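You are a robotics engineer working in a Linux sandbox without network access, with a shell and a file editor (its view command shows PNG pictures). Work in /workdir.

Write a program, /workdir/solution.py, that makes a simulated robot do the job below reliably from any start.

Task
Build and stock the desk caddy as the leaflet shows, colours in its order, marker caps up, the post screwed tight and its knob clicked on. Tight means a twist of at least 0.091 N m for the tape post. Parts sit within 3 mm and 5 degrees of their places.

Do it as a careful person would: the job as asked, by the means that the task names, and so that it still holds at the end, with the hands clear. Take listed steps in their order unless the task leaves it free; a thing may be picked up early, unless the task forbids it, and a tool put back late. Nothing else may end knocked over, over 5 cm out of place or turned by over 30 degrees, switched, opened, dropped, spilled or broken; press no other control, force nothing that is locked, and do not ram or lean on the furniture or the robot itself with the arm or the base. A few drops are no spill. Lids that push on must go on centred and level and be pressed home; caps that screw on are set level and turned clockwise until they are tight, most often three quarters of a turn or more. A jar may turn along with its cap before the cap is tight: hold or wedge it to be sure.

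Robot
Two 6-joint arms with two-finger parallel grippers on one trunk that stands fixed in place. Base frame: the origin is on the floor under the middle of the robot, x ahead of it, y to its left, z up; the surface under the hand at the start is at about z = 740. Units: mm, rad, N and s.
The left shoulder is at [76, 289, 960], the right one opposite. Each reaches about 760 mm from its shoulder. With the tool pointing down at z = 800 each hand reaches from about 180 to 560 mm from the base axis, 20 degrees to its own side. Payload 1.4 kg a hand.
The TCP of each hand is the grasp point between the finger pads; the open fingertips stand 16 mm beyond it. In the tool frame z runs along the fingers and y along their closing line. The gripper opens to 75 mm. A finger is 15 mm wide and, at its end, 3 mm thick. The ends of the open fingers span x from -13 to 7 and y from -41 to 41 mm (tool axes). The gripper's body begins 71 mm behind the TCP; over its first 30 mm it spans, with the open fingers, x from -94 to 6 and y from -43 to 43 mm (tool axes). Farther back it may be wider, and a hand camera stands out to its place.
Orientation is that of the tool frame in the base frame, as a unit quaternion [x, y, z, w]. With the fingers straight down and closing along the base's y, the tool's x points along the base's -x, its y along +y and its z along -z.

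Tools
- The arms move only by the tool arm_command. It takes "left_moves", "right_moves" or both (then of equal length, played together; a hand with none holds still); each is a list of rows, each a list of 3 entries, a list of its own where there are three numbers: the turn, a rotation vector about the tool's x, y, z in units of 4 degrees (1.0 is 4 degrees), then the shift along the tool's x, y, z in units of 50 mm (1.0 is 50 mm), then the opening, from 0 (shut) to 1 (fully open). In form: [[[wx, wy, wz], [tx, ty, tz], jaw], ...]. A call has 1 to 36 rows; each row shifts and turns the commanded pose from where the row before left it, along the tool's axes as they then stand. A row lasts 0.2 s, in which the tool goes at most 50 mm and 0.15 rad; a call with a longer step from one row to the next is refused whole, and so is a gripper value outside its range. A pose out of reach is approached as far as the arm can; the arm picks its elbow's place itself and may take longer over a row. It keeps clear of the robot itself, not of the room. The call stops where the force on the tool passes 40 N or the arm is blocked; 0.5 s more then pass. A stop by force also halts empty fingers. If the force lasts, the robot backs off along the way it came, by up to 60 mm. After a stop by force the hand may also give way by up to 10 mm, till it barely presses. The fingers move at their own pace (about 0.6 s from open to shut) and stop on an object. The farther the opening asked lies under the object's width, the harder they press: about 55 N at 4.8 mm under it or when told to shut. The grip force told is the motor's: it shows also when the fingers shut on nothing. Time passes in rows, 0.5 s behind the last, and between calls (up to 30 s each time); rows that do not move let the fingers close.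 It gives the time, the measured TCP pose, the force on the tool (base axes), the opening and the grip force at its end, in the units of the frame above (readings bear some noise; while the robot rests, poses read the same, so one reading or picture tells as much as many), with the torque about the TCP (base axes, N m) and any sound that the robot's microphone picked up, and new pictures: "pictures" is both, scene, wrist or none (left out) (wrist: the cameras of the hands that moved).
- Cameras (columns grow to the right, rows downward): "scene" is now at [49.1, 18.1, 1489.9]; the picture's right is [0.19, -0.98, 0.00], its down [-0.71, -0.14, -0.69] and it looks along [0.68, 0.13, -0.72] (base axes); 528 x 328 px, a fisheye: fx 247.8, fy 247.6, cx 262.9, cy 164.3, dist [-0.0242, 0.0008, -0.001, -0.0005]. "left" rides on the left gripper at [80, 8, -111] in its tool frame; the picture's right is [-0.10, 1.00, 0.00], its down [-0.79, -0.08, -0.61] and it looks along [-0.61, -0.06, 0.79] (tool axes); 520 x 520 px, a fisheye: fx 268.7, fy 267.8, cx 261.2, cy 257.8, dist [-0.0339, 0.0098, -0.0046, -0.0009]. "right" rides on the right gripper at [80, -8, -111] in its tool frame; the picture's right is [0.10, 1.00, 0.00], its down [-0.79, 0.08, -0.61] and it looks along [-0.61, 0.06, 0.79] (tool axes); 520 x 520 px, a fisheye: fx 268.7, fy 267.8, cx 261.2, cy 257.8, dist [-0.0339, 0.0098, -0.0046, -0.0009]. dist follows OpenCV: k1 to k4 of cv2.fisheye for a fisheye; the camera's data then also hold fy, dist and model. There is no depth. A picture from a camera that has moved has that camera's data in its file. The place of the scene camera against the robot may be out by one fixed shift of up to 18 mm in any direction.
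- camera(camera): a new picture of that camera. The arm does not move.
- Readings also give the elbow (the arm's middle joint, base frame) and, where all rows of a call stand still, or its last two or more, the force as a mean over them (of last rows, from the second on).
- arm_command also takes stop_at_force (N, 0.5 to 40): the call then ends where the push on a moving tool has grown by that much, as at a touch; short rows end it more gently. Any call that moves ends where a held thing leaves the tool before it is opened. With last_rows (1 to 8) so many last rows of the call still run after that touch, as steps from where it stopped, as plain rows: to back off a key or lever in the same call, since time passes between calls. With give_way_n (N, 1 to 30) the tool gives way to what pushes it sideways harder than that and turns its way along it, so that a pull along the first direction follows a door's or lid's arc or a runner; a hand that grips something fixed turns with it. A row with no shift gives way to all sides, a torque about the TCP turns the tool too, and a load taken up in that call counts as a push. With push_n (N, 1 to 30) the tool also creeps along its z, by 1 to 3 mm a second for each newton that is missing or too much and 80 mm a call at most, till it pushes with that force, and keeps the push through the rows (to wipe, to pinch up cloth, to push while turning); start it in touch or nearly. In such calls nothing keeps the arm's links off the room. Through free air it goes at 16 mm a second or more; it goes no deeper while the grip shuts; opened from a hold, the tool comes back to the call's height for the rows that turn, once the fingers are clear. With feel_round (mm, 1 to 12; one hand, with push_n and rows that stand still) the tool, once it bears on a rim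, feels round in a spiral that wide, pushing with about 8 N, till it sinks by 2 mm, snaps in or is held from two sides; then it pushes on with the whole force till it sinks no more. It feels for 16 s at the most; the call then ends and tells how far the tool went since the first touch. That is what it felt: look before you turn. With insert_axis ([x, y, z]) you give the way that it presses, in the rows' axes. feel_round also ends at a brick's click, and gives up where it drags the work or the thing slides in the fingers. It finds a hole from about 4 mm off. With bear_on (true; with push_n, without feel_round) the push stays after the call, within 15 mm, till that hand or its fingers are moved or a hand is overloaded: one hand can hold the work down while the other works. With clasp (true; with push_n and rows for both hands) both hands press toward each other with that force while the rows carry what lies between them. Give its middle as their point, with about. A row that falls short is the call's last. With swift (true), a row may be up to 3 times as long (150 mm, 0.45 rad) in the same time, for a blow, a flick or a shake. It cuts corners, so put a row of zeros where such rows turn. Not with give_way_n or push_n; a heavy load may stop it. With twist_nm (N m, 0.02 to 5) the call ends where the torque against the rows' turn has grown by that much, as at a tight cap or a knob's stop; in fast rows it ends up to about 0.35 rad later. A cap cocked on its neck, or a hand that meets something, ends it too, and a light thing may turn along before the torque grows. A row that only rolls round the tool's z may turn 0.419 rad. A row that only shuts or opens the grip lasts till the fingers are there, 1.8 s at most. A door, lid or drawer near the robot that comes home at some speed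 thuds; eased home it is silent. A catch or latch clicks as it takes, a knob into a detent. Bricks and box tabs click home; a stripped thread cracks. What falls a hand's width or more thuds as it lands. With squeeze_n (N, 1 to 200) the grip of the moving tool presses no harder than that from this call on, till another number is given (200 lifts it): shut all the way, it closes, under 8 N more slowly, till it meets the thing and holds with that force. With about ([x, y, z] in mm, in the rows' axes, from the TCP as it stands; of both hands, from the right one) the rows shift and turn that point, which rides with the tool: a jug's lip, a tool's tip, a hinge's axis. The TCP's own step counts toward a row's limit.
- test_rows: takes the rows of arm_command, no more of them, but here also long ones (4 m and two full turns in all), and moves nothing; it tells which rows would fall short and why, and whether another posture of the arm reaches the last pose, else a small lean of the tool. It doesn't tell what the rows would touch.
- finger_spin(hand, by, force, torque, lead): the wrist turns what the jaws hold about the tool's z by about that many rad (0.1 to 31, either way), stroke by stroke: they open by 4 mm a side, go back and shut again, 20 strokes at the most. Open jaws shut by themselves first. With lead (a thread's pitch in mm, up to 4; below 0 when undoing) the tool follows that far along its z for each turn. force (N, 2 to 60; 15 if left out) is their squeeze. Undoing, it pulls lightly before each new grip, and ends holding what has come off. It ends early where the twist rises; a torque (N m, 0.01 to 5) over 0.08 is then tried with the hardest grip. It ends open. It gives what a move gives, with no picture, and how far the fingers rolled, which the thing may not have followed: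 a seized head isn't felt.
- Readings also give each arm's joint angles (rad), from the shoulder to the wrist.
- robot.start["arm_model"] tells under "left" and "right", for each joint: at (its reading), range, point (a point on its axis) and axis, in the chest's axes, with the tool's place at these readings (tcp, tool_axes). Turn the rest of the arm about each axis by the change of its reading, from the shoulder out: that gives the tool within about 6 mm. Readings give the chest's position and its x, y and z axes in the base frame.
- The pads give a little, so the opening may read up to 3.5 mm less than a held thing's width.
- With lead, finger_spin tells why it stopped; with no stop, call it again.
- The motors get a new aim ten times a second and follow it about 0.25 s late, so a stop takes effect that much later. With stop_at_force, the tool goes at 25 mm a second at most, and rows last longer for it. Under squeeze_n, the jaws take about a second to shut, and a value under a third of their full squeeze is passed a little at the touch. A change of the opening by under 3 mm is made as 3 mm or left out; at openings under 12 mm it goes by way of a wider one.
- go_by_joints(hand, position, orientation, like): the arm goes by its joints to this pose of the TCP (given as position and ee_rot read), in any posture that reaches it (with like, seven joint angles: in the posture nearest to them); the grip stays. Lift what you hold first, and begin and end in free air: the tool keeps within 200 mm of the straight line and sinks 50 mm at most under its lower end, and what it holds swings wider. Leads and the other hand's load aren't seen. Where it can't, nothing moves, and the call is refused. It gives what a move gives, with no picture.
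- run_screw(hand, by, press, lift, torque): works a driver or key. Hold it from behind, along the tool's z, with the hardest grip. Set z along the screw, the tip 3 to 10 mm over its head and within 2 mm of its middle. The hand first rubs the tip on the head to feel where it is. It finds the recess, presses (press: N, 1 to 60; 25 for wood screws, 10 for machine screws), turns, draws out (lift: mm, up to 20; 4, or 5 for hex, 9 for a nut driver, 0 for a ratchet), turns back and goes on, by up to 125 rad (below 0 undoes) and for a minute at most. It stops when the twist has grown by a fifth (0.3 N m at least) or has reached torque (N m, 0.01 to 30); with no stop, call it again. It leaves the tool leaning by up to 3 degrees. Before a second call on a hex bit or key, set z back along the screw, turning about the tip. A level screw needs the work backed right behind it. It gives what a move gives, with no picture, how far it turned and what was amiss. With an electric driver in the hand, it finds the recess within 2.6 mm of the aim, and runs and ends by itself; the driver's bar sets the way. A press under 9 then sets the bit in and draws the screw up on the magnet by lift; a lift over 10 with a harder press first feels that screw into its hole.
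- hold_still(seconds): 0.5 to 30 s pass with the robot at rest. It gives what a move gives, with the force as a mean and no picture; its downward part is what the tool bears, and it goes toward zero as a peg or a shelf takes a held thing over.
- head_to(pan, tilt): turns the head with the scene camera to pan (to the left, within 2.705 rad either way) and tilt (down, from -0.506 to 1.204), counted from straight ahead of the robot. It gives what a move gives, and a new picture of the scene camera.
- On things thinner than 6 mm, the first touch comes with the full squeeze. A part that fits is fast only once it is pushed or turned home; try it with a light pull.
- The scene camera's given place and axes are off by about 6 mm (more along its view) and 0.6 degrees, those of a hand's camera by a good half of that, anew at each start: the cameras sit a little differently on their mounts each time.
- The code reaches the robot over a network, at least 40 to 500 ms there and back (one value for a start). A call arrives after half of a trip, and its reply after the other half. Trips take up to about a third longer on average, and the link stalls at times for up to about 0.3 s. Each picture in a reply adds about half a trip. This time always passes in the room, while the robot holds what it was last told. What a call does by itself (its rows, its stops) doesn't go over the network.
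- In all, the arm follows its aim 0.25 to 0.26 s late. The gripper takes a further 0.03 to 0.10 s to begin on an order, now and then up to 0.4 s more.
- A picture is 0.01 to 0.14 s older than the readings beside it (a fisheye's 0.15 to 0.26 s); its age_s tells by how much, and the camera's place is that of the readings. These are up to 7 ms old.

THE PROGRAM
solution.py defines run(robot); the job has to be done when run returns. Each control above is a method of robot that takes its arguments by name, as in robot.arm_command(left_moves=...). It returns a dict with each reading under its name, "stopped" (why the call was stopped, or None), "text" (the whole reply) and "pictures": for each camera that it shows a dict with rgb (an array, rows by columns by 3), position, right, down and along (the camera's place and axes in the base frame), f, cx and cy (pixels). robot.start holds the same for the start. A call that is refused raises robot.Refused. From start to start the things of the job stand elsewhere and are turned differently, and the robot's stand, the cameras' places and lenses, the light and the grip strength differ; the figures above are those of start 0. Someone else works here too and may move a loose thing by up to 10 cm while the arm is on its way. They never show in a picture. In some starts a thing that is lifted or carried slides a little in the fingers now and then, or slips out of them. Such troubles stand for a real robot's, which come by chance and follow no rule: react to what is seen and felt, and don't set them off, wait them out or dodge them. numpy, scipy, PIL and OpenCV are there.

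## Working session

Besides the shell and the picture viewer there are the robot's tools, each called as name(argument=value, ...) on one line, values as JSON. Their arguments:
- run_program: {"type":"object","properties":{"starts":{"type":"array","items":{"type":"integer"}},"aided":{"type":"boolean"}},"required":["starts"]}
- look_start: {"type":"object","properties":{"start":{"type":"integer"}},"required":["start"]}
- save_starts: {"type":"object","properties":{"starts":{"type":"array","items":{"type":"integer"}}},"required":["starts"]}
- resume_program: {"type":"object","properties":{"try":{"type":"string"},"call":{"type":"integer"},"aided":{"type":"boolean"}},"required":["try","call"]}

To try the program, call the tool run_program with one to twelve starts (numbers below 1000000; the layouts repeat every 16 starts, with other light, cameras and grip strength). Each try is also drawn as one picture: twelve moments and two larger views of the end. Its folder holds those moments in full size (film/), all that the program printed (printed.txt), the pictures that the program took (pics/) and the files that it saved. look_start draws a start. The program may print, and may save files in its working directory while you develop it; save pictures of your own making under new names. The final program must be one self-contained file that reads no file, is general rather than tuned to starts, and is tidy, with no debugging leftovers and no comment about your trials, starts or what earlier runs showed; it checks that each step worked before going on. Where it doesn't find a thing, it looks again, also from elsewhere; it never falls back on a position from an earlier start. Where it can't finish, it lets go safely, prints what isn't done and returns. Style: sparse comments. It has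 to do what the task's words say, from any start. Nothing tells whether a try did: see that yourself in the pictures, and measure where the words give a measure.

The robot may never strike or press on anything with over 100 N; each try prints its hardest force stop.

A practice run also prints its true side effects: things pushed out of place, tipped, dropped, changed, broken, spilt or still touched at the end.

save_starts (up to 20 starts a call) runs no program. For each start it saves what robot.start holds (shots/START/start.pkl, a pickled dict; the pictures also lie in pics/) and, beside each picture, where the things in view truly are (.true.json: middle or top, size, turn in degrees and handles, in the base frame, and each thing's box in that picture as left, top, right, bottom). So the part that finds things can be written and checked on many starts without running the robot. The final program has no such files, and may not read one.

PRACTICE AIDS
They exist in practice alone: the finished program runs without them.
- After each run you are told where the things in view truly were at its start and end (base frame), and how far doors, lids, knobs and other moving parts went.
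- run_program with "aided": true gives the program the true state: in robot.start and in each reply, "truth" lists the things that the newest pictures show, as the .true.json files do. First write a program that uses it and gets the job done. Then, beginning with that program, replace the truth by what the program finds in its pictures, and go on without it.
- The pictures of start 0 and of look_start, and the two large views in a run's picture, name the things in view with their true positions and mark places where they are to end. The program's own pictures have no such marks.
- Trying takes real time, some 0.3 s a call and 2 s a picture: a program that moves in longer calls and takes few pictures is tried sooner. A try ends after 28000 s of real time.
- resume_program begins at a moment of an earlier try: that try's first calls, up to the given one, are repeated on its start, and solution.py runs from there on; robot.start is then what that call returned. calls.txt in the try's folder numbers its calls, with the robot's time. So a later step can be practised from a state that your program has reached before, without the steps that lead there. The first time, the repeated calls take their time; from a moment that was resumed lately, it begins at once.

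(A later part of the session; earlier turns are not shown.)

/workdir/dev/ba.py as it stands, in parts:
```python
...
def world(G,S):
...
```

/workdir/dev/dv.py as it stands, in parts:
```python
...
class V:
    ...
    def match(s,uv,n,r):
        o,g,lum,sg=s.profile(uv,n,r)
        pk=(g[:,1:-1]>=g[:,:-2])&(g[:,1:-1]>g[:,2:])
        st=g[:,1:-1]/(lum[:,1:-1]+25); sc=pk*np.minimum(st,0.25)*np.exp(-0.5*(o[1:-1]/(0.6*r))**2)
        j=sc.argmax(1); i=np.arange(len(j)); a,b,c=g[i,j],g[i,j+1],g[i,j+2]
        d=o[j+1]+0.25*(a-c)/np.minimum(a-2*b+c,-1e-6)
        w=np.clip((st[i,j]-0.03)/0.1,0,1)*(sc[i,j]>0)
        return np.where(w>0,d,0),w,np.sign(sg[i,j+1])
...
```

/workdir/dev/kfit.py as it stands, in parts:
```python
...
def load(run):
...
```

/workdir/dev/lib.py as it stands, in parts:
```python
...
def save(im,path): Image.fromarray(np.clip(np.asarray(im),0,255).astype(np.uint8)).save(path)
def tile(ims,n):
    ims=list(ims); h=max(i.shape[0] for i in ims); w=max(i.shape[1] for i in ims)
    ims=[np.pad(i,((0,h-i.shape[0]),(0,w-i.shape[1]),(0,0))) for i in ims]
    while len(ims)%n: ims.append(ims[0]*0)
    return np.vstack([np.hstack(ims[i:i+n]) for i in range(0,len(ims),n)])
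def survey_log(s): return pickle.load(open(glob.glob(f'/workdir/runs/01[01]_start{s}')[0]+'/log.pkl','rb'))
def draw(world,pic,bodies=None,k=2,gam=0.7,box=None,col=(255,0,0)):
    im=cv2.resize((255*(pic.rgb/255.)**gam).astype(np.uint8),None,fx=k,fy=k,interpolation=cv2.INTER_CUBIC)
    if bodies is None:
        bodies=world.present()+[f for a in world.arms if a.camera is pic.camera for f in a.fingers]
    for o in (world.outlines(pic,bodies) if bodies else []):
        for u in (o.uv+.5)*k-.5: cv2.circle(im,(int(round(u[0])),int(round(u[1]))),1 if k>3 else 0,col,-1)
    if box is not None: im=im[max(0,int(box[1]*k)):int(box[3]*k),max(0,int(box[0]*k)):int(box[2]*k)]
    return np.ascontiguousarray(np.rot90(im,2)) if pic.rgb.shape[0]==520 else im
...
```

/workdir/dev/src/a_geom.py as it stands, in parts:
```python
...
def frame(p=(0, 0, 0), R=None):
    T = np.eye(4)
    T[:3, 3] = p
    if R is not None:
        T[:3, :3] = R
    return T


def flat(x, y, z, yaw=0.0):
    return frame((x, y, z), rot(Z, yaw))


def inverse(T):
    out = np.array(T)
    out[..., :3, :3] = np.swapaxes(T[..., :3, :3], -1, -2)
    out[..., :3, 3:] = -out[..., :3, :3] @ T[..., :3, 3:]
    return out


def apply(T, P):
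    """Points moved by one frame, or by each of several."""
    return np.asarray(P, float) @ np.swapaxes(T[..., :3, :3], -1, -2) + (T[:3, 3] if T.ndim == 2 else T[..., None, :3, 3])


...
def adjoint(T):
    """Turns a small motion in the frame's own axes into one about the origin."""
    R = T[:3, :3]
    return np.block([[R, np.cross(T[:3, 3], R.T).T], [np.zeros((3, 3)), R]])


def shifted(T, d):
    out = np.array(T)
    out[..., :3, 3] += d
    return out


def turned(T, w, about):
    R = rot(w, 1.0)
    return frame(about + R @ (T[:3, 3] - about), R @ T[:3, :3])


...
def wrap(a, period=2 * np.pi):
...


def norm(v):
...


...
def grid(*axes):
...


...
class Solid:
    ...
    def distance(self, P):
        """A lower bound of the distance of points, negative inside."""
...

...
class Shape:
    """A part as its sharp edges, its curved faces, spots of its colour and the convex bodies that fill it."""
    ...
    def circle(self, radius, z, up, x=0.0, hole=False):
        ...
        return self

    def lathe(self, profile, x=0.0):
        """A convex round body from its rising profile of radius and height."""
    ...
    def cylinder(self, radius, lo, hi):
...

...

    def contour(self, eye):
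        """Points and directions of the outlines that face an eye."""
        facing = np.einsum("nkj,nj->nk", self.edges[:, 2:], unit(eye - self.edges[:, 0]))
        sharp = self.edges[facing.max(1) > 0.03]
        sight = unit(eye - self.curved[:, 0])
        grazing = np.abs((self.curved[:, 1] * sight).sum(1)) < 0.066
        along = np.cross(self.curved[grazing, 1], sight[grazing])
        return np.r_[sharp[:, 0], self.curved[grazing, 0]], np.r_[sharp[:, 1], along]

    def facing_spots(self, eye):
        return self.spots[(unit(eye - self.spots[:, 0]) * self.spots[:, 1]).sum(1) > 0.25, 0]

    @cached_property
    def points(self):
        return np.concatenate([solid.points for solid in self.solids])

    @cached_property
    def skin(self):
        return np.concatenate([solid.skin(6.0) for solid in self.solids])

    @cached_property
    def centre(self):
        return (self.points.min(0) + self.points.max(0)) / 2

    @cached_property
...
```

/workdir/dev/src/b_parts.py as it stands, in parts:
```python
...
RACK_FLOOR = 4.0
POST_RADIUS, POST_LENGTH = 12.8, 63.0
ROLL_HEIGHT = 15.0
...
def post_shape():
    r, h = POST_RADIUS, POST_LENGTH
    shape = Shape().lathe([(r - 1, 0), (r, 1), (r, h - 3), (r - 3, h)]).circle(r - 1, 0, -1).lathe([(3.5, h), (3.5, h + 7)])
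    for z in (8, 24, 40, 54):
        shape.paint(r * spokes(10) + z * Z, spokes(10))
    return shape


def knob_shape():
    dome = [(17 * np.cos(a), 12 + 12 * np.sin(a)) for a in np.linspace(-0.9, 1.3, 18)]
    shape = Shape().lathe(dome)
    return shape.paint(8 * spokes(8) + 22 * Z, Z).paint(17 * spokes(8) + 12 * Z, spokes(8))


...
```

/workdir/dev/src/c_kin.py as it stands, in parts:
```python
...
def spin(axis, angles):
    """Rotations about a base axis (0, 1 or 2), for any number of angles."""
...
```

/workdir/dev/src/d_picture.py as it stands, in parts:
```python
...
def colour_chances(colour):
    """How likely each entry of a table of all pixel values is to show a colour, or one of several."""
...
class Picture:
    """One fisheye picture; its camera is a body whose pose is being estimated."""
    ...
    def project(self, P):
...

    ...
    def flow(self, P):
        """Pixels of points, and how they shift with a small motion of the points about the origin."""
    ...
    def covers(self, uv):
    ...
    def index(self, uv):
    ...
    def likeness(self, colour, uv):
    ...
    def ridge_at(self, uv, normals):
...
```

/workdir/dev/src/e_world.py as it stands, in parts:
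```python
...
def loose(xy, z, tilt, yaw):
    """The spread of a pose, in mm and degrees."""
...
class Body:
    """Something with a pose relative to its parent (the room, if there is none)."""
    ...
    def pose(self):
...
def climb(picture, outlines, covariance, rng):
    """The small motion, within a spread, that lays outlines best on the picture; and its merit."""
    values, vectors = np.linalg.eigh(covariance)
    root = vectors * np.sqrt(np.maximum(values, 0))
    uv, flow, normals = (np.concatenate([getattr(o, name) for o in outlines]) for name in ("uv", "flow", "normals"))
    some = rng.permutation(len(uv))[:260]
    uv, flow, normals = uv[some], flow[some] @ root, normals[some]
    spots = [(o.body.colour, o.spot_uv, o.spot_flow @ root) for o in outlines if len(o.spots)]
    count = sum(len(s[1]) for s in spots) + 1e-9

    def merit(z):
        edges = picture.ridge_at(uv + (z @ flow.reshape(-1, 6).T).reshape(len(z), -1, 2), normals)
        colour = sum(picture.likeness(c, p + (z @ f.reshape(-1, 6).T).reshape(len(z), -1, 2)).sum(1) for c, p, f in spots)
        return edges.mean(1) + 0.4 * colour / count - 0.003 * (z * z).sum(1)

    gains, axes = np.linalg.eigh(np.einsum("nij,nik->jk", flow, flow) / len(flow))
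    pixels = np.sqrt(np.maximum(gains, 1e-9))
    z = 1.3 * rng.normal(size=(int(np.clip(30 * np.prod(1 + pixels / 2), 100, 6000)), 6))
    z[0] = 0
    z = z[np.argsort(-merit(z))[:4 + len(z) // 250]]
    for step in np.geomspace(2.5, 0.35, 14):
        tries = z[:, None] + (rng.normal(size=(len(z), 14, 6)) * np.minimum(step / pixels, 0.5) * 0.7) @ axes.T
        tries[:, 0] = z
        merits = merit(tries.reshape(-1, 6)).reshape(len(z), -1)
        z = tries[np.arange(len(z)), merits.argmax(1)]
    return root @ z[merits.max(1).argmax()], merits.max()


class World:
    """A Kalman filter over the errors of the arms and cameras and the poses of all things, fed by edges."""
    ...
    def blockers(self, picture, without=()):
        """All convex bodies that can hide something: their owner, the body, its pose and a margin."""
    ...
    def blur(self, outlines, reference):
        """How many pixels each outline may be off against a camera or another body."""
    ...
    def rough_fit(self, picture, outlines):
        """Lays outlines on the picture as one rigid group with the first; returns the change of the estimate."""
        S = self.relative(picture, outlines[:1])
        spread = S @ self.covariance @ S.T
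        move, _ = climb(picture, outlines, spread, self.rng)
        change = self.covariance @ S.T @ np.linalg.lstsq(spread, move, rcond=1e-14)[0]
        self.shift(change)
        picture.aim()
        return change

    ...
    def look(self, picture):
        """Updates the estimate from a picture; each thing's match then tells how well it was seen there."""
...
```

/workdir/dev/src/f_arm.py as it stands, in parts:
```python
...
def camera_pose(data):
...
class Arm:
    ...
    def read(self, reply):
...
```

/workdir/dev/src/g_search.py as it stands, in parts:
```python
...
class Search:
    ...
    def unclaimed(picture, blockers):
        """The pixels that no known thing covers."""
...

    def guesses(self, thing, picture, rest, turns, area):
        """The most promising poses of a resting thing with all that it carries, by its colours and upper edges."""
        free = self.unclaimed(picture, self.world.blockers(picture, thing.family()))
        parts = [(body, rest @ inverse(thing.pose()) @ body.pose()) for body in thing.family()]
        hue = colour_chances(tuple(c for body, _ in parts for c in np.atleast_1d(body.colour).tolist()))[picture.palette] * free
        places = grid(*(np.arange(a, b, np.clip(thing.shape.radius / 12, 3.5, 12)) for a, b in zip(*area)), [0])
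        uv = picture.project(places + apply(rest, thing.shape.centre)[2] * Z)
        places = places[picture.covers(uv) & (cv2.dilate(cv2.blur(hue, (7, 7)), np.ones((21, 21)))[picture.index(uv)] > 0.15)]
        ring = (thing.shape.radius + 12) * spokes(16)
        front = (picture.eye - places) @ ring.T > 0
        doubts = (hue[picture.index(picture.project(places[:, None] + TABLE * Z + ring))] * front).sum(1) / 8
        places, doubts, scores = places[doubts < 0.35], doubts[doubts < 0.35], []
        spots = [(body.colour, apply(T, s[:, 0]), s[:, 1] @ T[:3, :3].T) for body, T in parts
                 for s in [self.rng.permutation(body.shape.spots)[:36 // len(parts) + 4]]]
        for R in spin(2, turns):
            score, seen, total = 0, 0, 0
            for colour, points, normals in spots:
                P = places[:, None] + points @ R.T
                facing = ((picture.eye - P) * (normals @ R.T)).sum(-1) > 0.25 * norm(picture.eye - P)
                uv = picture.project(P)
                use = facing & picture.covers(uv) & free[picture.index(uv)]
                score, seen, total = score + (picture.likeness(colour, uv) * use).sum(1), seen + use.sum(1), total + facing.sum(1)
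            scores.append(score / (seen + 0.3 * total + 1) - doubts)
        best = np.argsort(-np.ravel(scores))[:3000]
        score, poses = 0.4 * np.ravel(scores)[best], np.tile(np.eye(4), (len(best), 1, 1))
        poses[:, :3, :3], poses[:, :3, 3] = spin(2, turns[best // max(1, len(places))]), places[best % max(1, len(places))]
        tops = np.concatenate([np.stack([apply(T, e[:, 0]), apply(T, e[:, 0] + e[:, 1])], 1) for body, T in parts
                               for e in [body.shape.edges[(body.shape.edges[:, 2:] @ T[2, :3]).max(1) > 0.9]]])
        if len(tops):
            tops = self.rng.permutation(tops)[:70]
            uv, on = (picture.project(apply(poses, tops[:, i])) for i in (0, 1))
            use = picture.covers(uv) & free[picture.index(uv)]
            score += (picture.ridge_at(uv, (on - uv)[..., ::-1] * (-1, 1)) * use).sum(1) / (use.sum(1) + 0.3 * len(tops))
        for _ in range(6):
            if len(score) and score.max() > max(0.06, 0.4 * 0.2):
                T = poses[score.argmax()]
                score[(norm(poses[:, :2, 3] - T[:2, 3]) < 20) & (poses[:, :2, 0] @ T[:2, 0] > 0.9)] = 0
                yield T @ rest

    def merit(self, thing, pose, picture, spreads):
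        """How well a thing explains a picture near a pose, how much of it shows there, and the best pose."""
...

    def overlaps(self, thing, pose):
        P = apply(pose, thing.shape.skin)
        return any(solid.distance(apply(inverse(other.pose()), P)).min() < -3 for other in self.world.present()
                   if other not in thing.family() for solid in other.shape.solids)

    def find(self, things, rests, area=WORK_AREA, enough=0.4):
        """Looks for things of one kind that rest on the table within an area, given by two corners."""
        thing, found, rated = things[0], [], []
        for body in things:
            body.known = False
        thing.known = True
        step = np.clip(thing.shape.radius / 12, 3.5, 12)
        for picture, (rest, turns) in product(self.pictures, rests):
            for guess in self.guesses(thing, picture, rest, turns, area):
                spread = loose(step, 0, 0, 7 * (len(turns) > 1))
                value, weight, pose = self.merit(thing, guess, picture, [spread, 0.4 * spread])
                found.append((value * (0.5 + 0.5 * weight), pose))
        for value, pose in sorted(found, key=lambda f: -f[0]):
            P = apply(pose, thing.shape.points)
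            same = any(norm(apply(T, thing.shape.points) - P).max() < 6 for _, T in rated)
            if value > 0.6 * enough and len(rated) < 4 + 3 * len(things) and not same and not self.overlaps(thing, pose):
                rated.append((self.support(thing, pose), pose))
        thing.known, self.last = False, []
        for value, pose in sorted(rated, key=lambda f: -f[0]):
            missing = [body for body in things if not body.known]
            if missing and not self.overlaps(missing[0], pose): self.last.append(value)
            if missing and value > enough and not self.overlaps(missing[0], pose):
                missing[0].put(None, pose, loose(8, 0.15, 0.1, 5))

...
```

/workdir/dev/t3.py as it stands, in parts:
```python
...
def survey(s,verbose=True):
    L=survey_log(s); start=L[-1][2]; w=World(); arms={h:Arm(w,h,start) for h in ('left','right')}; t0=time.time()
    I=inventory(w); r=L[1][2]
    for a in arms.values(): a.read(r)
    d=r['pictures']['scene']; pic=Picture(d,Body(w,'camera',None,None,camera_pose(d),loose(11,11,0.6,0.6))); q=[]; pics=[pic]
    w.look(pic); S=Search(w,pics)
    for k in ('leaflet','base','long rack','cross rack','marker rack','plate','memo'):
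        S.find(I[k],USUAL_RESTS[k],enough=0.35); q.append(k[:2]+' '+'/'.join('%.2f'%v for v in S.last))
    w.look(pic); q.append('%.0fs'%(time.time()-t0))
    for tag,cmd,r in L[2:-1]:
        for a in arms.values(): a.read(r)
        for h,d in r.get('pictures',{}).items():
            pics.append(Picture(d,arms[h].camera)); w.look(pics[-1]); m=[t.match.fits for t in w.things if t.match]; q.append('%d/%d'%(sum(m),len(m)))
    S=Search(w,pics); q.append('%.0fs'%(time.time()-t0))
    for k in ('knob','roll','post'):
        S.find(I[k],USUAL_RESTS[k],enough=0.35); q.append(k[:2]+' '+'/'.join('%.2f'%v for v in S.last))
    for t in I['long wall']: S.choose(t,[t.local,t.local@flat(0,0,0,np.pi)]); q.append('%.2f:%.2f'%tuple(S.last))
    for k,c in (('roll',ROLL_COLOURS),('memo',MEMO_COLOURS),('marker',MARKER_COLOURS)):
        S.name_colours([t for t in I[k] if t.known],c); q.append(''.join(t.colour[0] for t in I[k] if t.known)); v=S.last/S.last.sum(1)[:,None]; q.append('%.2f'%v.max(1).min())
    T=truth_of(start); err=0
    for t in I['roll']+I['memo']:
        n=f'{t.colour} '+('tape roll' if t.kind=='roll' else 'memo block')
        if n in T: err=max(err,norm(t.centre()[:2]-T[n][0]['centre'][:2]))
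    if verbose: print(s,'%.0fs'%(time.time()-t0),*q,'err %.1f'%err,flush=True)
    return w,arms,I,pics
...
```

View /workdir/tmp/a.png

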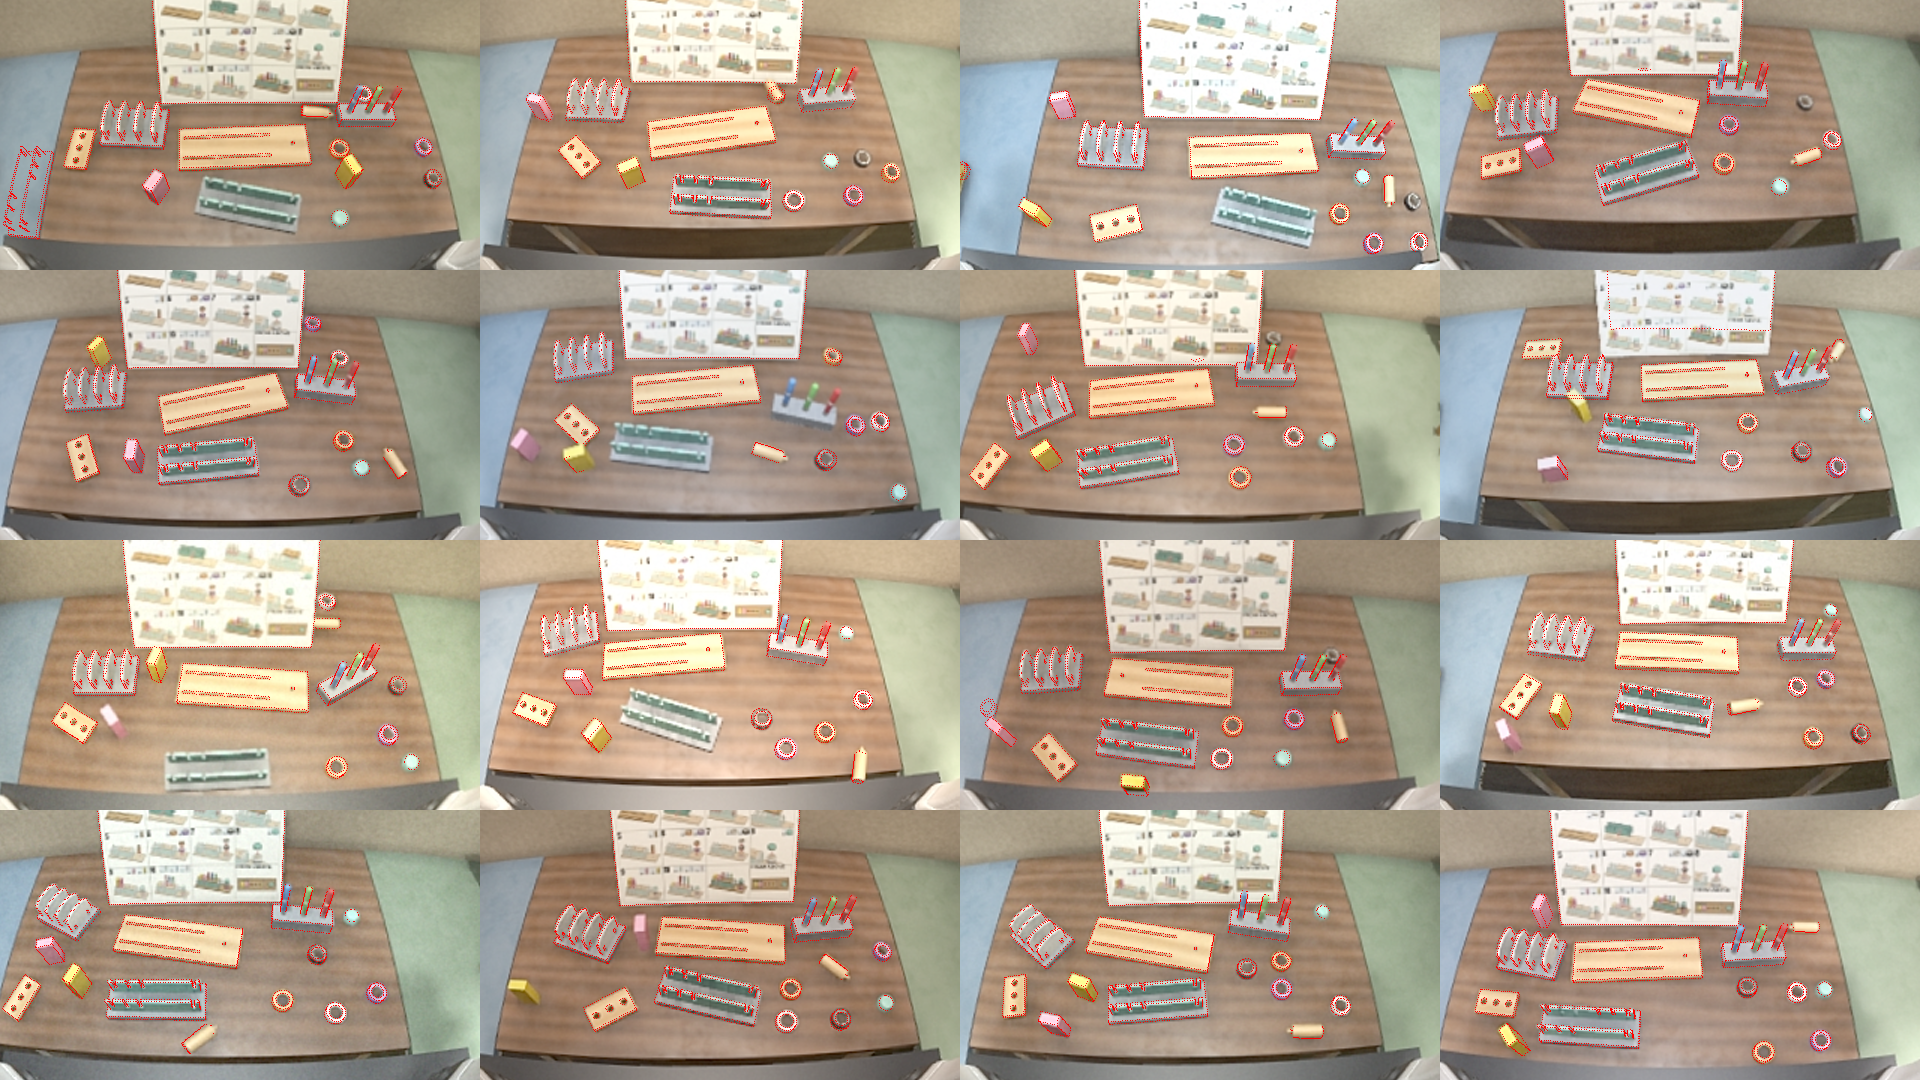

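```bash
cd /workdir/dev; python - <<'E'
p='src/g_search.py'; s=open(p).read()
a=s.index('    def guesses('); b=s.index('    def overlaps(')
new='''    def guesses(self, thing, picture, rest, turns, area):
        """The most promising poses of a resting thing with all that it carries, by its colours and upper edges."""
        free = self.unclaimed(picture, self.world.blockers(picture, thing.family()))
        parts = [(body, rest @ inverse(thing.pose()) @ body.pose()) for body in thing.family()]
        spots = [(body.colour, apply(T, s[:, 0]), s[:, 1] @ T[:3, :3].T) for body, T in parts
                 for s in [self.rng.permutation(body.shape.spots)[:24 // len(parts) + 3]]]
        edges = np.concatenate([np.stack([apply(T, P), apply(T, P + D)], 1) for body, T in parts
                                for P, D in [body.shape.contour(apply(inverse(T), 3000 * Z), upper=True)]])
        edges = self.rng.permutation(edges)[:48]
        hue = colour_chances(tuple(c for body, _ in parts for c in np.atleast_1d(body.colour).tolist()))[picture.palette] * free
        places = grid(*(np.arange(a, b, thing.shape.step) for a, b in zip(*area)), [0])
        uv = picture.project(places + apply(rest, thing.shape.centre)[2] * Z)
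        places = places[picture.covers(uv) & (cv2.dilate(cv2.blur(hue, (5, 5)), np.ones((21, 21)))[picture.index(uv)] > 0.15)]
        scores = np.zeros((len(turns), len(places)))
        for score, R in zip(scores, spin(2, turns)):
            seen, total = 0, 0
            for colour, points, normals in spots:
                P = places[:, None] + points @ R.T
                facing = ((picture.eye - P) * (normals @ R.T)).sum(-1) > 0.25 * norm(picture.eye - P)
                uv = picture.project(P)
                use = facing & picture.covers(uv) & free[picture.index(uv)]
                score += (picture.likeness(colour, uv) * use).sum(1)
                seen, total = seen + use.sum(1), total + facing.sum(1)
            score /= 0.7 * seen + 0.3 * total + 1
            score[score < 0.2] = 0
            uv, on = (picture.project(places[score > 0, None] + edges[:, i] @ R.T) for i in (0, 1))
            use = picture.covers(uv) & free[picture.index(uv)]
            ridge = (picture.ridge_at(uv, (on - uv)[..., ::-1] * (-1, 1)) * use).sum(1) / (0.6 * use.sum(1) + 0.4 * len(edges))
            score[score > 0] = (score[score > 0] + 0.3) * (ridge + 0.04)
        enough = max(0.05, 0.3 * scores.max(initial=0))
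        for _ in range(8):
            if scores.max(initial=0) > enough:
                i, j = np.unravel_index(scores.argmax(), scores.shape)
                scores[np.ix_(np.abs(wrap(turns - turns[i])) < 0.4, norm(places - places[j]) < 20)] = 0
                yield flat(*places[j], turns[i]) @ rest

    def merit(self, thing, pose, picture, spreads):
        """How well a thing explains a picture near a pose, the share of it that shows, and the best pose there."""
        family, before, value, share = thing.family(), (thing.parent, thing.local), 0.0, 0.0
        thing.parent, thing.local = None, pose
        for spread in spreads:
            outlines = self.world.outlines(picture, family)
            if outlines:
                root = adjoint(frame(thing.centre())) * spread
                move, edges, colour = climb(picture, outlines, root @ root.T, self.rng)
                centre = thing.centre() + move[:3] + np.cross(move[3:], thing.centre())
                thing.local = turned(shifted(thing.local, centre - thing.centre()), move[3:], centre)
                value, share = edges * (0.4 + 0.6 * colour), min(1.0, max(o.share for o in outlines) / 0.8)
        pose, (thing.parent, thing.local) = thing.local, before
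        return value, share, pose

    def support(self, thing, pose):
        """How well all pictures bear out a pose."""
        values, shares, _ = zip(*(self.merit(thing, pose, picture, [loose(1.5, 0.5, 0, 1.5)]) for picture in self.pictures))
        return np.average(values, weights=np.square(shares) + 1e-9) * np.sqrt(max(shares))

'''
s=s[:a]+new+s[b:]
s=s.replace('''        step = np.clip(thing.shape.radius / 12, 3.5, 12)
''','').replace("loose(step, 0,","loose(thing.shape.step, 0,").replace("value * (0.5 + 0.5 * weight)","value * np.sqrt(share)").replace("value, weight, pose = self","value, share, pose = self").replace("enough=0.4","enough=0.2")
open(p,'w').write(s)
p='src/e_world.py'; s=open(p).read()
s=s.replace('''    def merit(z):
        edges = picture.ridge_at(uv + (z @ flow.reshape(-1, 6).T).reshape(len(z), -1, 2), normals)
        colour = sum(picture.likeness(c, p + (z @ f.reshape(-1, 6).T).reshape(len(z), -1, 2)).sum(1) for c, p, f in spots)
        return edges.mean(1) + 0.4 * colour / count - 0.003 * (z * z).sum(1)
''','''    def evidence(z):
        edges = picture.ridge_at(uv + (z @ flow.reshape(-1, 6).T).reshape(len(z), -1, 2), normals)
        colour = sum(picture.likeness(c, p + (z @ f.reshape(-1, 6).T).reshape(len(z), -1, 2)).sum(1) for c, p, f in spots)
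        return edges.mean(1), np.zeros(len(z)) + colour / count

    def merit(z):
        return np.dot((1, 0.4), evidence(z)) - 0.003 * (z * z).sum(1)
''')
s=s.replace("    return root @ z[merits.max(1).argmax()], merits.max()","    z = z[merits.max(1).argmax()]\n    return (root @ z, *np.ravel(evidence(z[None])))")
s=s.replace("that lays outlines best on the picture; and its merit.","that lays outlines best on the picture; and how well edges and colours agree.")
s=s.replace("move, _ = climb(picture, outlines, spread, self.rng)","move = climb(picture, outlines, spread, self.rng)[0]")
open(p,'w').write(s)
p='src/a_geom.py'; s=open(p).read()
s=s.replace('''    def contour(self, eye):
        """Points and directions of the outlines that face an eye."""''','''    def contour(self, eye, upper=False):
        """Points and directions of the outlines that face an eye; the upper ones stay outlines when seen at a slant."""''')
s=s.replace("sharp = self.edges[facing.max(1) > 0.03]","sharp = self.edges[facing.max(1) > (0.6 if upper else 0.03)]")
s=s.replace("grazing = np.abs((self.curved[:, 1] * sight).sum(1)) < 0.066","grazing = (np.abs((self.curved[:, 1] * sight).sum(1)) < 0.066) & (not upper or len(sharp) == 0)")
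s+='''
    @cached_property
    def step(self):
        return np.clip(self.radius / 16, 3.5, 10)
'''
open(p,'w').write(s)
E
sed -i 's/enough=0.35/enough=0.15/g; s/.knob.,.roll.,.post./"memo","knob","post","roll"/; s/,.plate.,.memo.):/,"plate"):/' t3.py
cat > run16.sh <<'E'
export OMP_NUM_THREADS=1 OPENBLAS_NUM_THREADS=1
timeout 570 python $1 16 17 18 19 20 21 22 23 > ../tmp/o1 2>&1 &
timeout 570 python $1 24 25 26 27 28 29 30 31 > ../tmp/o2 2>&1; wait; cat ../tmp/o1 ../tmp/o2
E
sh run16.sh t3.py
```

```text
/workdir/dev/src/g_search.py:54: RuntimeWarning: invalid value encountered in divide
  ridge = (picture.ridge_at(uv, (on - uv)[..., ::-1] * (-1, 1)) * use).sum(1) / (0.6 * use.sum(1) + 0.4 * len(edges))
16 59s le 0.61 ba 0.59 lo 0.17 cr 0.33 ma 0.33 pl 0.47 22s 5/5 10/10 12/12 14/14 6/6 8/8 10/10 12/12 23s me 0.48/0.37 kn  po 0.40 ro 0.50/0.48/0.26/0.24 0.25:0.28 0.28:0.30 opwb 0.54 yp 0.99 rgb 0.97 err 245.5
17 72s le 0.66 ba 0.54 lo 0.19 cr 0.30 ma  pl 0.53 19s 5/5 9/9 10/10 10/10 5/5 8/8 6/6 11/11 20s me 0.52/0.45 kn  po 0.36 ro 0.54/0.54/0.53/0.26 0.26:0.31 0.27:0.30 owpb 0.73 yp 0.99 rbg 0.33 err 82.6
18 57s le 0.73 ba 0.60 lo 0.25 cr 0.39 ma 0.31 pl 0.50 22s 10/10 8/8 13/13 13/13 8/8 7/7 11/11 14/14 23s me 0.52/0.52 kn  po 0.51 ro 0.52/0.48/0.45/0.29 0.27:0.29 0.23:0.26 powb 0.81 yp 0.50 rgb 0.96 err 277.5
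19 40s le 0.66 ba 0.45 lo 0.20 cr 0.35 ma 0.27 pl 0.45 18s 9/9 11/11 14/14 15/15 8/8 13/13 10/10 11/11 19s me 0.42/0.42 kn  po 0.53 ro 0.51/0.50/0.49/0.30 0.27:0.29 0.25:0.30 powb 0.72 py 0.50 rgb 0.98 err 249.4
20 40s le 0.75 ba 0.47 lo 0.24 cr 0.34 ma 0.14 pl 0.49 18s 4/4 11/11 10/10 10/10 3/3 10/10 6/6 11/11 19s me 0.45/0.41 kn  po 0.42 ro 0.54/0.46/0.39/0.29 0.30:0.32 0.23:0.28 opwb 0.46 yp 0.99 gbr 0.33 err 145.0
21 44s le 0.60 ba 0.54 lo 0.23 cr 0.34 ma 0.30 pl 0.52 18s 7/7 8/8 14/14 15/15 6/6 11/11 10/10 11/11 20s me 0.52/0.52 kn  po 0.45 ro 0.57/0.51/0.48/0.30 0.27:0.31 0.27:0.29 pwob 0.69 yp 0.89 rgb 0.97 err 128.0
22 62s le 0.69 ba 0.57 lo 0.17 cr 0.36 ma 0.29 pl 0.48 21s 6/6 12/12 13/13 12/12 6/6 12/12 10/10 11/11 22s me 0.48/0.44 kn  po 0.52 ro 0.54/0.54/0.47/0.21 0.29:0.32 0.28:0.30 opwb 0.67 yp 0.99 rgb 0.98 err 11.1
23 65s le 0.76 ba 0.58 lo 0.21 cr 0.28 ma  pl 0.49 21s 6/6 11/11 11/11 11/11 7/7 11/11 7/7 9/10 22s me 0.47/0.46 kn  po 0.48 ro 0.57/0.49/0.49/0.34 0.27:0.33 0.30:0.31 pwob 0.52 yp 0.98 grb 0.35 err 12.5
/workdir/dev/src/g_search.py:54: RuntimeWarning: invalid value encountered in divide
  ridge = (picture.ridge_at(uv, (on - uv)[..., ::-1] * (-1, 1)) * use).sum(1) / (0.6 * use.sum(1) + 0.4 * len(edges))
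24 89s le 0.68 ba 0.52 lo 0.16 cr 0.40 ma  pl 0.49 29s 2/2 9/9 7/7 8/8 2/2 8/8 7/7 11/11 30s me 0.39/0.38 kn  po 0.51 ro 0.55/0.50/0.46/0.25 0.23:0.27 0.20:0.26 opwb 0.52 yp 0.98 bgr 0.33 err 183.0
25 77s le 0.73 ba 0.50 lo 0.17 cr 0.32 ma  pl 0.52 22s 3/3 9/9 9/9 11/11 2/2 11/11 6/6 11/11 23s me 0.45/0.28 kn  po 0.43 ro 0.54/0.52/0.52/0.31 0.26:0.27 0.20:0.23 pwob 0.65 yp 0.99 rgb 0.33 err 16.3
26 46s le 0.68 ba 0.49 lo 0.21 cr 0.30 ma  pl 0.49 18s 2/2 11/11 9/9 9/9 2/2 9/9 6/6 11/11 19s me 0.45/0.44 kn  po 0.38 ro 0.56/0.54/0.47/0.15/0.12/0.12/0.11/0.10/0.10/0.10/0.10/0.07/0.07/0.05 0.29:0.33 0.29:0.34 pow 0.90 py 0.98 rgb 0.34 err 7.8
27 66s le 0.76 ba 0.58 lo 0.18 cr 0.29 ma  pl 0.48 24s 5/5 9/9 11/11 11/11 4/4 11/11 6/6 11/11 25s me 0.49/0.40 kn  po 0.46 ro 0.55/0.53/0.53/0.32 0.27:0.31 0.24:0.27 opwb 0.46 yp 0.99 grb 0.33 err 6.5
28 45s le 0.63 ba 0.52 lo 0.29 cr 0.34 ma 0.34 pl 0.42 21s 6/6 12/12 13/13 13/13 6/6 12/12 9/9 11/11 22s me 0.51/0.37 kn  po 0.50 ro 0.59/0.55/0.54/0.32 0.30:0.34 0.28:0.32 pwob 0.83 yp 0.99 rgb 0.98 err 12.4
29 56s le 0.58 ba 0.55 lo 0.13/0.10 cr 0.25 ma  pl 0.52 18s 2/2 6/6 7/8 8/8 2/2 8/8 3/3 8/8 19s me 0.54/0.54 kn  po 0.48 ro 0.52/0.52/0.50/0.25 -0.02:-0.00 -0.03:-0.02 powb 0.48 yp 0.50 rgb 0.33 err 303.2
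30 61s le 0.70 ba 0.51 lo 0.24 cr 0.32 ma  pl 0.51 21s 4/4 11/11 9/9 11/11 2/2 10/10 6/6 11/11 22s me 0.52/0.52 kn  po 0.55 ro 0.53/0.53/0.43/0.27 0.28:0.30 0.30:0.33 opwb 0.51 py 0.93 gbr 0.33 err 101.6
31 48s le 0.74 ba 0.58 lo 0.28 cr 0.26 ma 0.32 pl 0.47 19s 6/6 10/11 11/11 9/9 6/6 8/8 15/15 11/11 21s me 0.48/0.39 kn  po 0.52 ro 0.55/0.55/0.55/0.32 0.36:0.36 0.29:0.33 wopb 0.75 yp 0.99 rgb 0.98 err 183.6
```

```bash
cd /workdir/dev; cat > t4.py <<'E'
from t3 import *
ims=[]
for s in (22,19,30):
    L=survey_log(s); start=L[-1][2]; w=World(); arms={h:Arm(w,h,start) for h in ('left','right')}
    lay=pickle.load(open(f'../tmp/lay{s%16}.pkl','rb'))
    for k,c,kn,p,l in lay:
        t=w.add(k,c,None if p is None else w.things[p],l if kn else None,loose(6,0.1,0.1,3) if p is None else loose(.5,.1,.4,.3))
    post=[t for t in w.things if t.kind=='post'][0]; out=[]
    for tag,cmd,r in L[2:-1]:
        for a in arms.values(): a.read(r)
        for h,d in r.get('pictures',{}).items():
            pic=Picture(d,arms[h].camera); w.look(pic)
            if post.match and post.match.share>0.8:
                u=pic.project(post.centre()); dist=norm(post.centre()-pic.eye); R=int(55*268/dist); k=300/(2*R)
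                if min(u)>R and max(u)<520-R: out.append((dist,draw(w,pic,[post],k=k,box=(u[0]-R,u[1]-R,u[0]+R,u[1]+R))))
    ims+=[i for d,i in sorted(out,key=lambda x:x[0])[:2]]; print([round(d) for d,i in out])
save(tile(ims,3),'../tmp/a.png')
E
python t4.py
```

```text
[448, 410, 695, 335, 350]
[368, 322, 817, 366, 347]
[374, 315, 567]
```

View /workdir/tmp/a.png

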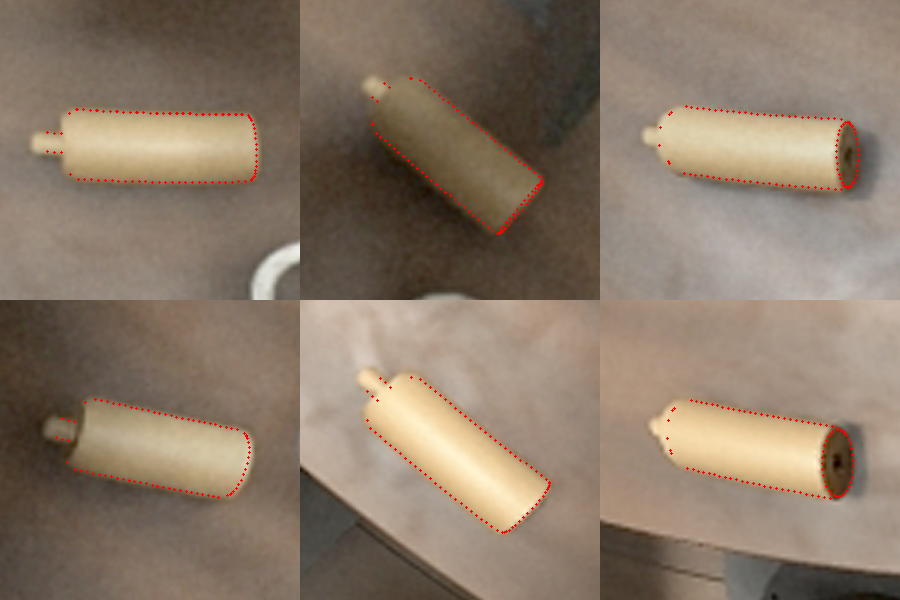

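```bash
cd /workdir/dev; python - <<'E'
p='src/a_geom.py'; s=open(p).read()
s=s.replace('''    def contour(self, eye, upper=False):
        """Points and directions of the outlines that face an eye; the upper ones stay outlines when seen at a slant."""''','''    def contour(self, eye):
        """Points and directions of the outlines that face an eye."""''')
s=s.replace("(0.6 if upper else 0.03)","0.03").replace("grazing = (np.abs((self.curved[:, 1] * sight).sum(1)) < 0.066) & (not upper or len(sharp) == 0)","grazing = np.abs((self.curved[:, 1] * sight).sum(1)) < 0.066")
s=s.replace('''    def facing_spots(''','''    def upper_edges(self, up):
        """Short stretches of the outlines that show from all sides above."""
        sharp = self.edges[(self.edges[:, 2:] @ up).max(1) > 0.6, :2]
        along = np.cross(self.curved[:, 1], up)
        round_ = np.stack([self.curved[:, 0], along], 1)[norm(along) > 0.995]
        return np.cumsum(sharp if len(sharp) > 20 or self.radius > 55 else np.r_[sharp, round_], 1)

    def facing_spots(''')
open(p,'w').write(s)
p='src/g_search.py'; s=open(p).read()
s=s.replace('''        edges = np.concatenate([np.stack([apply(T, P), apply(T, P + D)], 1) for body, T in parts
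                                for P, D in [body.shape.contour(apply(inverse(T), 3000 * Z), upper=True)]])
        edges = self.rng.permutation(edges)[:48]''','''        edges = self.rng.permutation(np.concatenate([apply(T, body.shape.upper_edges(T[2, :3])) for body, T in parts]))[:48]''')
s=s.replace('''        P = apply(pose, thing.shape.skin)
        return any(solid.distance(apply(inverse(other.pose()), P)).min() < -3 for''','''        P = apply(pose, thing.shape.centre + 0.7 * (thing.shape.skin - thing.shape.centre))
        return any(solid.distance(apply(inverse(other.pose()), P)).min() < -1 for''')
open(p,'w').write(s)
p='src/b_parts.py'; s=open(p).read()
s=s.replace("POST_RADIUS, POST_LENGTH = 12.8, 63.0","POST_RADIUS, POST_LENGTH = 12.8, 65.0")
s=s.replace("Shape().lathe([(r - 1, 0), (r, 1), (r, h - 3), (r - 3, h)]).circle(r - 1, 0, -1).lathe([(3.5, h), (3.5, h + 7)])","Shape().lathe([(r, 0), (r, h - 2), (r - 2, h)]).circle(r, 0, -1).circle(r - 1, h - 0.5, 1).cylinder(4, h, h + 10)")
s=s.replace("for a in np.linspace(-0.9, 1.3, 18)]","for a in np.arange(-0.95, 1.4, 0.1)]")
open(p,'w').write(s)
E
sed -i 's/(ridge + 0.04)/(ridge + 0.04)/' src/g_search.py; sh run16.sh t3.py
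```

```text
16 61s le 0.61 ba 0.59 lo 0.17 cr 0.33 ma 0.30 pl 0.47 21s 5/5 10/10 12/12 14/14 6/6 8/8 10/10 12/12 22s me 0.47/0.37 kn 0.53 po 0.34 ro 0.51/0.49/0.26/0.23 0.25:0.27 0.27:0.29 opwb 0.56 yp 0.99 rgb 0.98 err 22.7
17 90s le 0.66 ba 0.54 lo 0.19 cr 0.30 ma 0.30 pl 0.53 22s 7/7 8/8 14/14 12/12 9/9 8/8 10/10 11/11 23s me 0.52/0.45 kn 0.61 po 0.28 ro 0.55/0.54/0.53/0.23 0.26:0.31 0.27:0.30 owpb 0.47 yp 0.99 rgb 0.98 err 6.8
18 69s le 0.73 ba 0.60 lo 0.25 cr 0.39 ma 0.30 pl 0.49 26s 10/10 8/8 13/13 13/13 8/8 7/7 11/11 14/14 28s me 0.53/0.38 kn 0.60 po 0.37 ro 0.51/0.48/0.44/0.21 0.28:0.30 0.23:0.26 powb 0.50 yp 0.99 rgb 0.95 err 13.3
19 46s le 0.66 ba 0.45 lo 0.20 cr 0.35 ma 0.27 pl 0.45 20s 9/9 12/12 14/15 15/15 8/8 13/13 11/11 11/11 22s me 0.43/0.37 kn 0.61 po 0.41 ro 0.51/0.50/0.48/0.30 0.27:0.29 0.25:0.30 powb 0.74 yp 0.99 rgb 0.98 err 9.7
20 40s le 0.75 ba 0.47 lo 0.24 cr 0.34 ma 0.30 pl 0.49 17s 8/8 10/10 14/14 14/14 7/7 11/11 9/9 12/12 19s me 0.46/0.40 kn 0.58 po 0.33 ro 0.54/0.46/0.39/0.38 0.29:0.32 0.25:0.30 opbw 0.62 yp 0.99 rgb 0.98 err 7.8
21 44s le 0.60 ba 0.54 lo 0.23 cr 0.34 ma 0.31 pl 0.52 18s 7/7 8/8 14/14 15/15 6/6 11/11 10/10 11/11 20s me 0.52/0.39 kn 0.47 po 0.39 ro 0.57/0.52/0.47/0.29 0.27:0.32 0.27:0.29 pwob 0.72 yp 0.99 rgb 0.97 err 16.6
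22 67s le 0.69 ba 0.57 lo 0.17 cr 0.36 ma 0.29 pl 0.48 20s 6/6 12/12 13/13 12/12 6/6 12/12 10/10 11/11 21s me 0.47/0.44 kn 0.66 po 0.41 ro 0.55/0.54/0.46/0.12/0.12/0.10/0.08/0.08/0.08/0.06/0.05/0.05/0.05/0.04/0.03 0.29:0.31 0.27:0.30 opw 0.91 yp 0.99 rgb 0.98 err 10.7
23 69s le 0.76 ba 0.58 lo 0.21 cr 0.28 ma 0.31 pl 0.49 19s 9/9 11/11 15/15 13/13 11/11 11/11 11/11 9/10 21s me 0.48/0.46 kn 0.54 po 0.37 ro 0.57/0.49/0.49/0.34 0.28:0.33 0.31:0.32 pwob 0.54 yp 0.98 rgb 0.96 err 12.3
24 107s le 0.68 ba 0.52 lo 0.16 cr 0.40 ma 0.36 pl 0.47 28s 6/6 8/9 11/11 12/12 6/6 8/8 11/11 11/11 29s me 0.39/0.38 kn 0.41 po 0.41 ro 0.55/0.50/0.43/0.30 0.24:0.28 0.20:0.26 opwb 0.61 yp 0.99 rgb 0.98 err 10.4
25 99s le 0.73 ba 0.50 lo 0.17 cr 0.32 ma 0.30 pl 0.52 26s 7/7 10/10 13/13 15/15 6/6 12/12 9/9 12/12 28s me 0.45/0.28 kn 0.57 po 0.32 ro 0.54/0.52/0.52/0.31 0.25:0.26 0.21:0.22 pwob 0.65 yp 0.99 rgb 0.98 err 18.1
26 56s le 0.68 ba 0.49 lo 0.21 cr 0.30 ma 0.32 pl 0.49 21s 6/6 11/11 13/13 12/12 6/6 9/9 10/10 13/13 22s me 0.45/0.44 kn 0.58 po 0.30 ro 0.56/0.54/0.48/0.22 0.28:0.32 0.29:0.34 powb 0.59 py 0.98 rgb 0.98 err 7.4
27 65s le 0.76 ba 0.58 lo 0.18 cr 0.29 ma 0.34 pl 0.48 23s 7/7 9/9 15/15 13/13 8/8 11/11 10/10 11/11 24s me 0.50/0.40 kn 0.56 po 0.39 ro 0.56/0.53/0.52/0.34 0.28:0.31 0.23:0.27 opwb 0.46 yp 0.99 rgb 0.98 err 7.7
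28 43s le 0.63 ba 0.52 lo 0.29 cr 0.34 ma 0.33 pl 0.41 19s 6/6 12/12 13/13 13/13 6/6 12/12 9/9 11/11 21s me 0.51/0.37 kn 0.65 po 0.40 ro 0.59/0.55/0.55/0.32 0.29:0.34 0.29:0.32 pwob 0.86 yp 0.99 rgb 0.98 err 13.2
29 62s le 0.58 ba 0.55 lo 0.13/0.10 cr 0.25 ma 0.29 pl 0.51 18s 5/5 7/7 12/12 12/12 6/6 8/8 7/7 8/8 19s me 0.55/0.40 kn 0.53 po 0.37 ro 0.53/0.52/0.50/0.25 -0.02:-0.01 -0.02:-0.01 powb 0.42 yp 0.99 rgb 0.97 err 14.8
30 67s le 0.70 ba 0.51 lo 0.24 cr 0.32 ma  pl 0.51 20s 4/4 10/11 9/9 11/11 2/2 10/10 6/6 11/11 21s me 0.52/0.38 kn 0.48 po 0.43 ro 0.53/0.53/0.43/0.27 0.28:0.31 0.30:0.34 powb 0.58 yp 0.98 bgr 0.33 err 8.7
31 63s le 0.74 ba 0.58 lo 0.28 cr 0.26 ma 0.33 pl 0.48 20s 6/6 11/11 11/11 9/9 6/6 8/8 15/15 7/11 21s me 0.48/0.39 kn 0.64 po 0.36 ro 0.55/0.54/0.51/0.30 0.36:0.36 0.28:0.32 opwb 0.61 yp 0.99 rgb 0.98 err 10.6
```

```bash
cd /workdir/dev; cat > t4.py <<'E'
from t3 import *
def relook(s):
    L=survey_log(s); start=L[-1][2]; w=World(); arms={h:Arm(w,h,start) for h in ('left','right')}
    lay=pickle.load(open(f'../tmp/lay{s%16}.pkl','rb'))
    for k,c,kn,p,l in lay:
        t=w.add(k,c,None if p is None else w.things[p],l if kn else None,loose(6,0.1,0.1,3) if p is None else loose(.5,.1,.4,.3))
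    for tag,cmd,r in L[1:-1]:
        for a in arms.values(): a.read(r)
        for h,d in r.get('pictures',{}).items():
            pic=Picture(d,arms[h].camera if h in arms else Body(w,'camera',None,None,camera_pose(d),loose(11,11,0.6,0.6))); w.look(pic); yield w,pic
def crop(w,pic,t,mm,px,bodies=None):
    u=pic.project(t.centre()); dist=norm(t.centre()-pic.eye); R=max(4,int(mm*268/dist)); k=px/(2*R)
    if min(u)>R and u[0]<pic.size[0]-R and u[1]<pic.size[1]-R: return draw(w,pic,t.family() if bodies is None else bodies,k=k,box=(u[0]-R,u[1]-R,u[0]+R,u[1]+R))[:px,:px]
if __name__=='__main__':
  rows=[]
  for s in (16,24,27):
    A=[];B=[];C=[]
    for w,pic in relook(s):
        for t in w.things:
            if t.match and t.match.share>0.5:
                if t.kind=='long rack': A.append(crop(w,pic,t,125,300))
                if t.colour=='black': B.append(crop(w,pic,t,30,100,[]))
                if t.kind=='knob': C.append(crop(w,pic,t,30,100))
    A,B,C=([i for i in X_ if i is not None] for X_ in (A,B,C))
    rows.append(tile([tile(A[:3],3),tile(B[:6],2),tile(C[:6],2)],3)[:,:900]); rows[-1]=np.hstack([tile(A[:3],3),np.pad(tile((B+B*6)[:6],2),((0,0),(0,0),(0,0))),tile((C+C*6)[:6],2)])
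  save(tile(rows,1),'../tmp/a.png')
E
python t4.py
```

```text
(no output)
```

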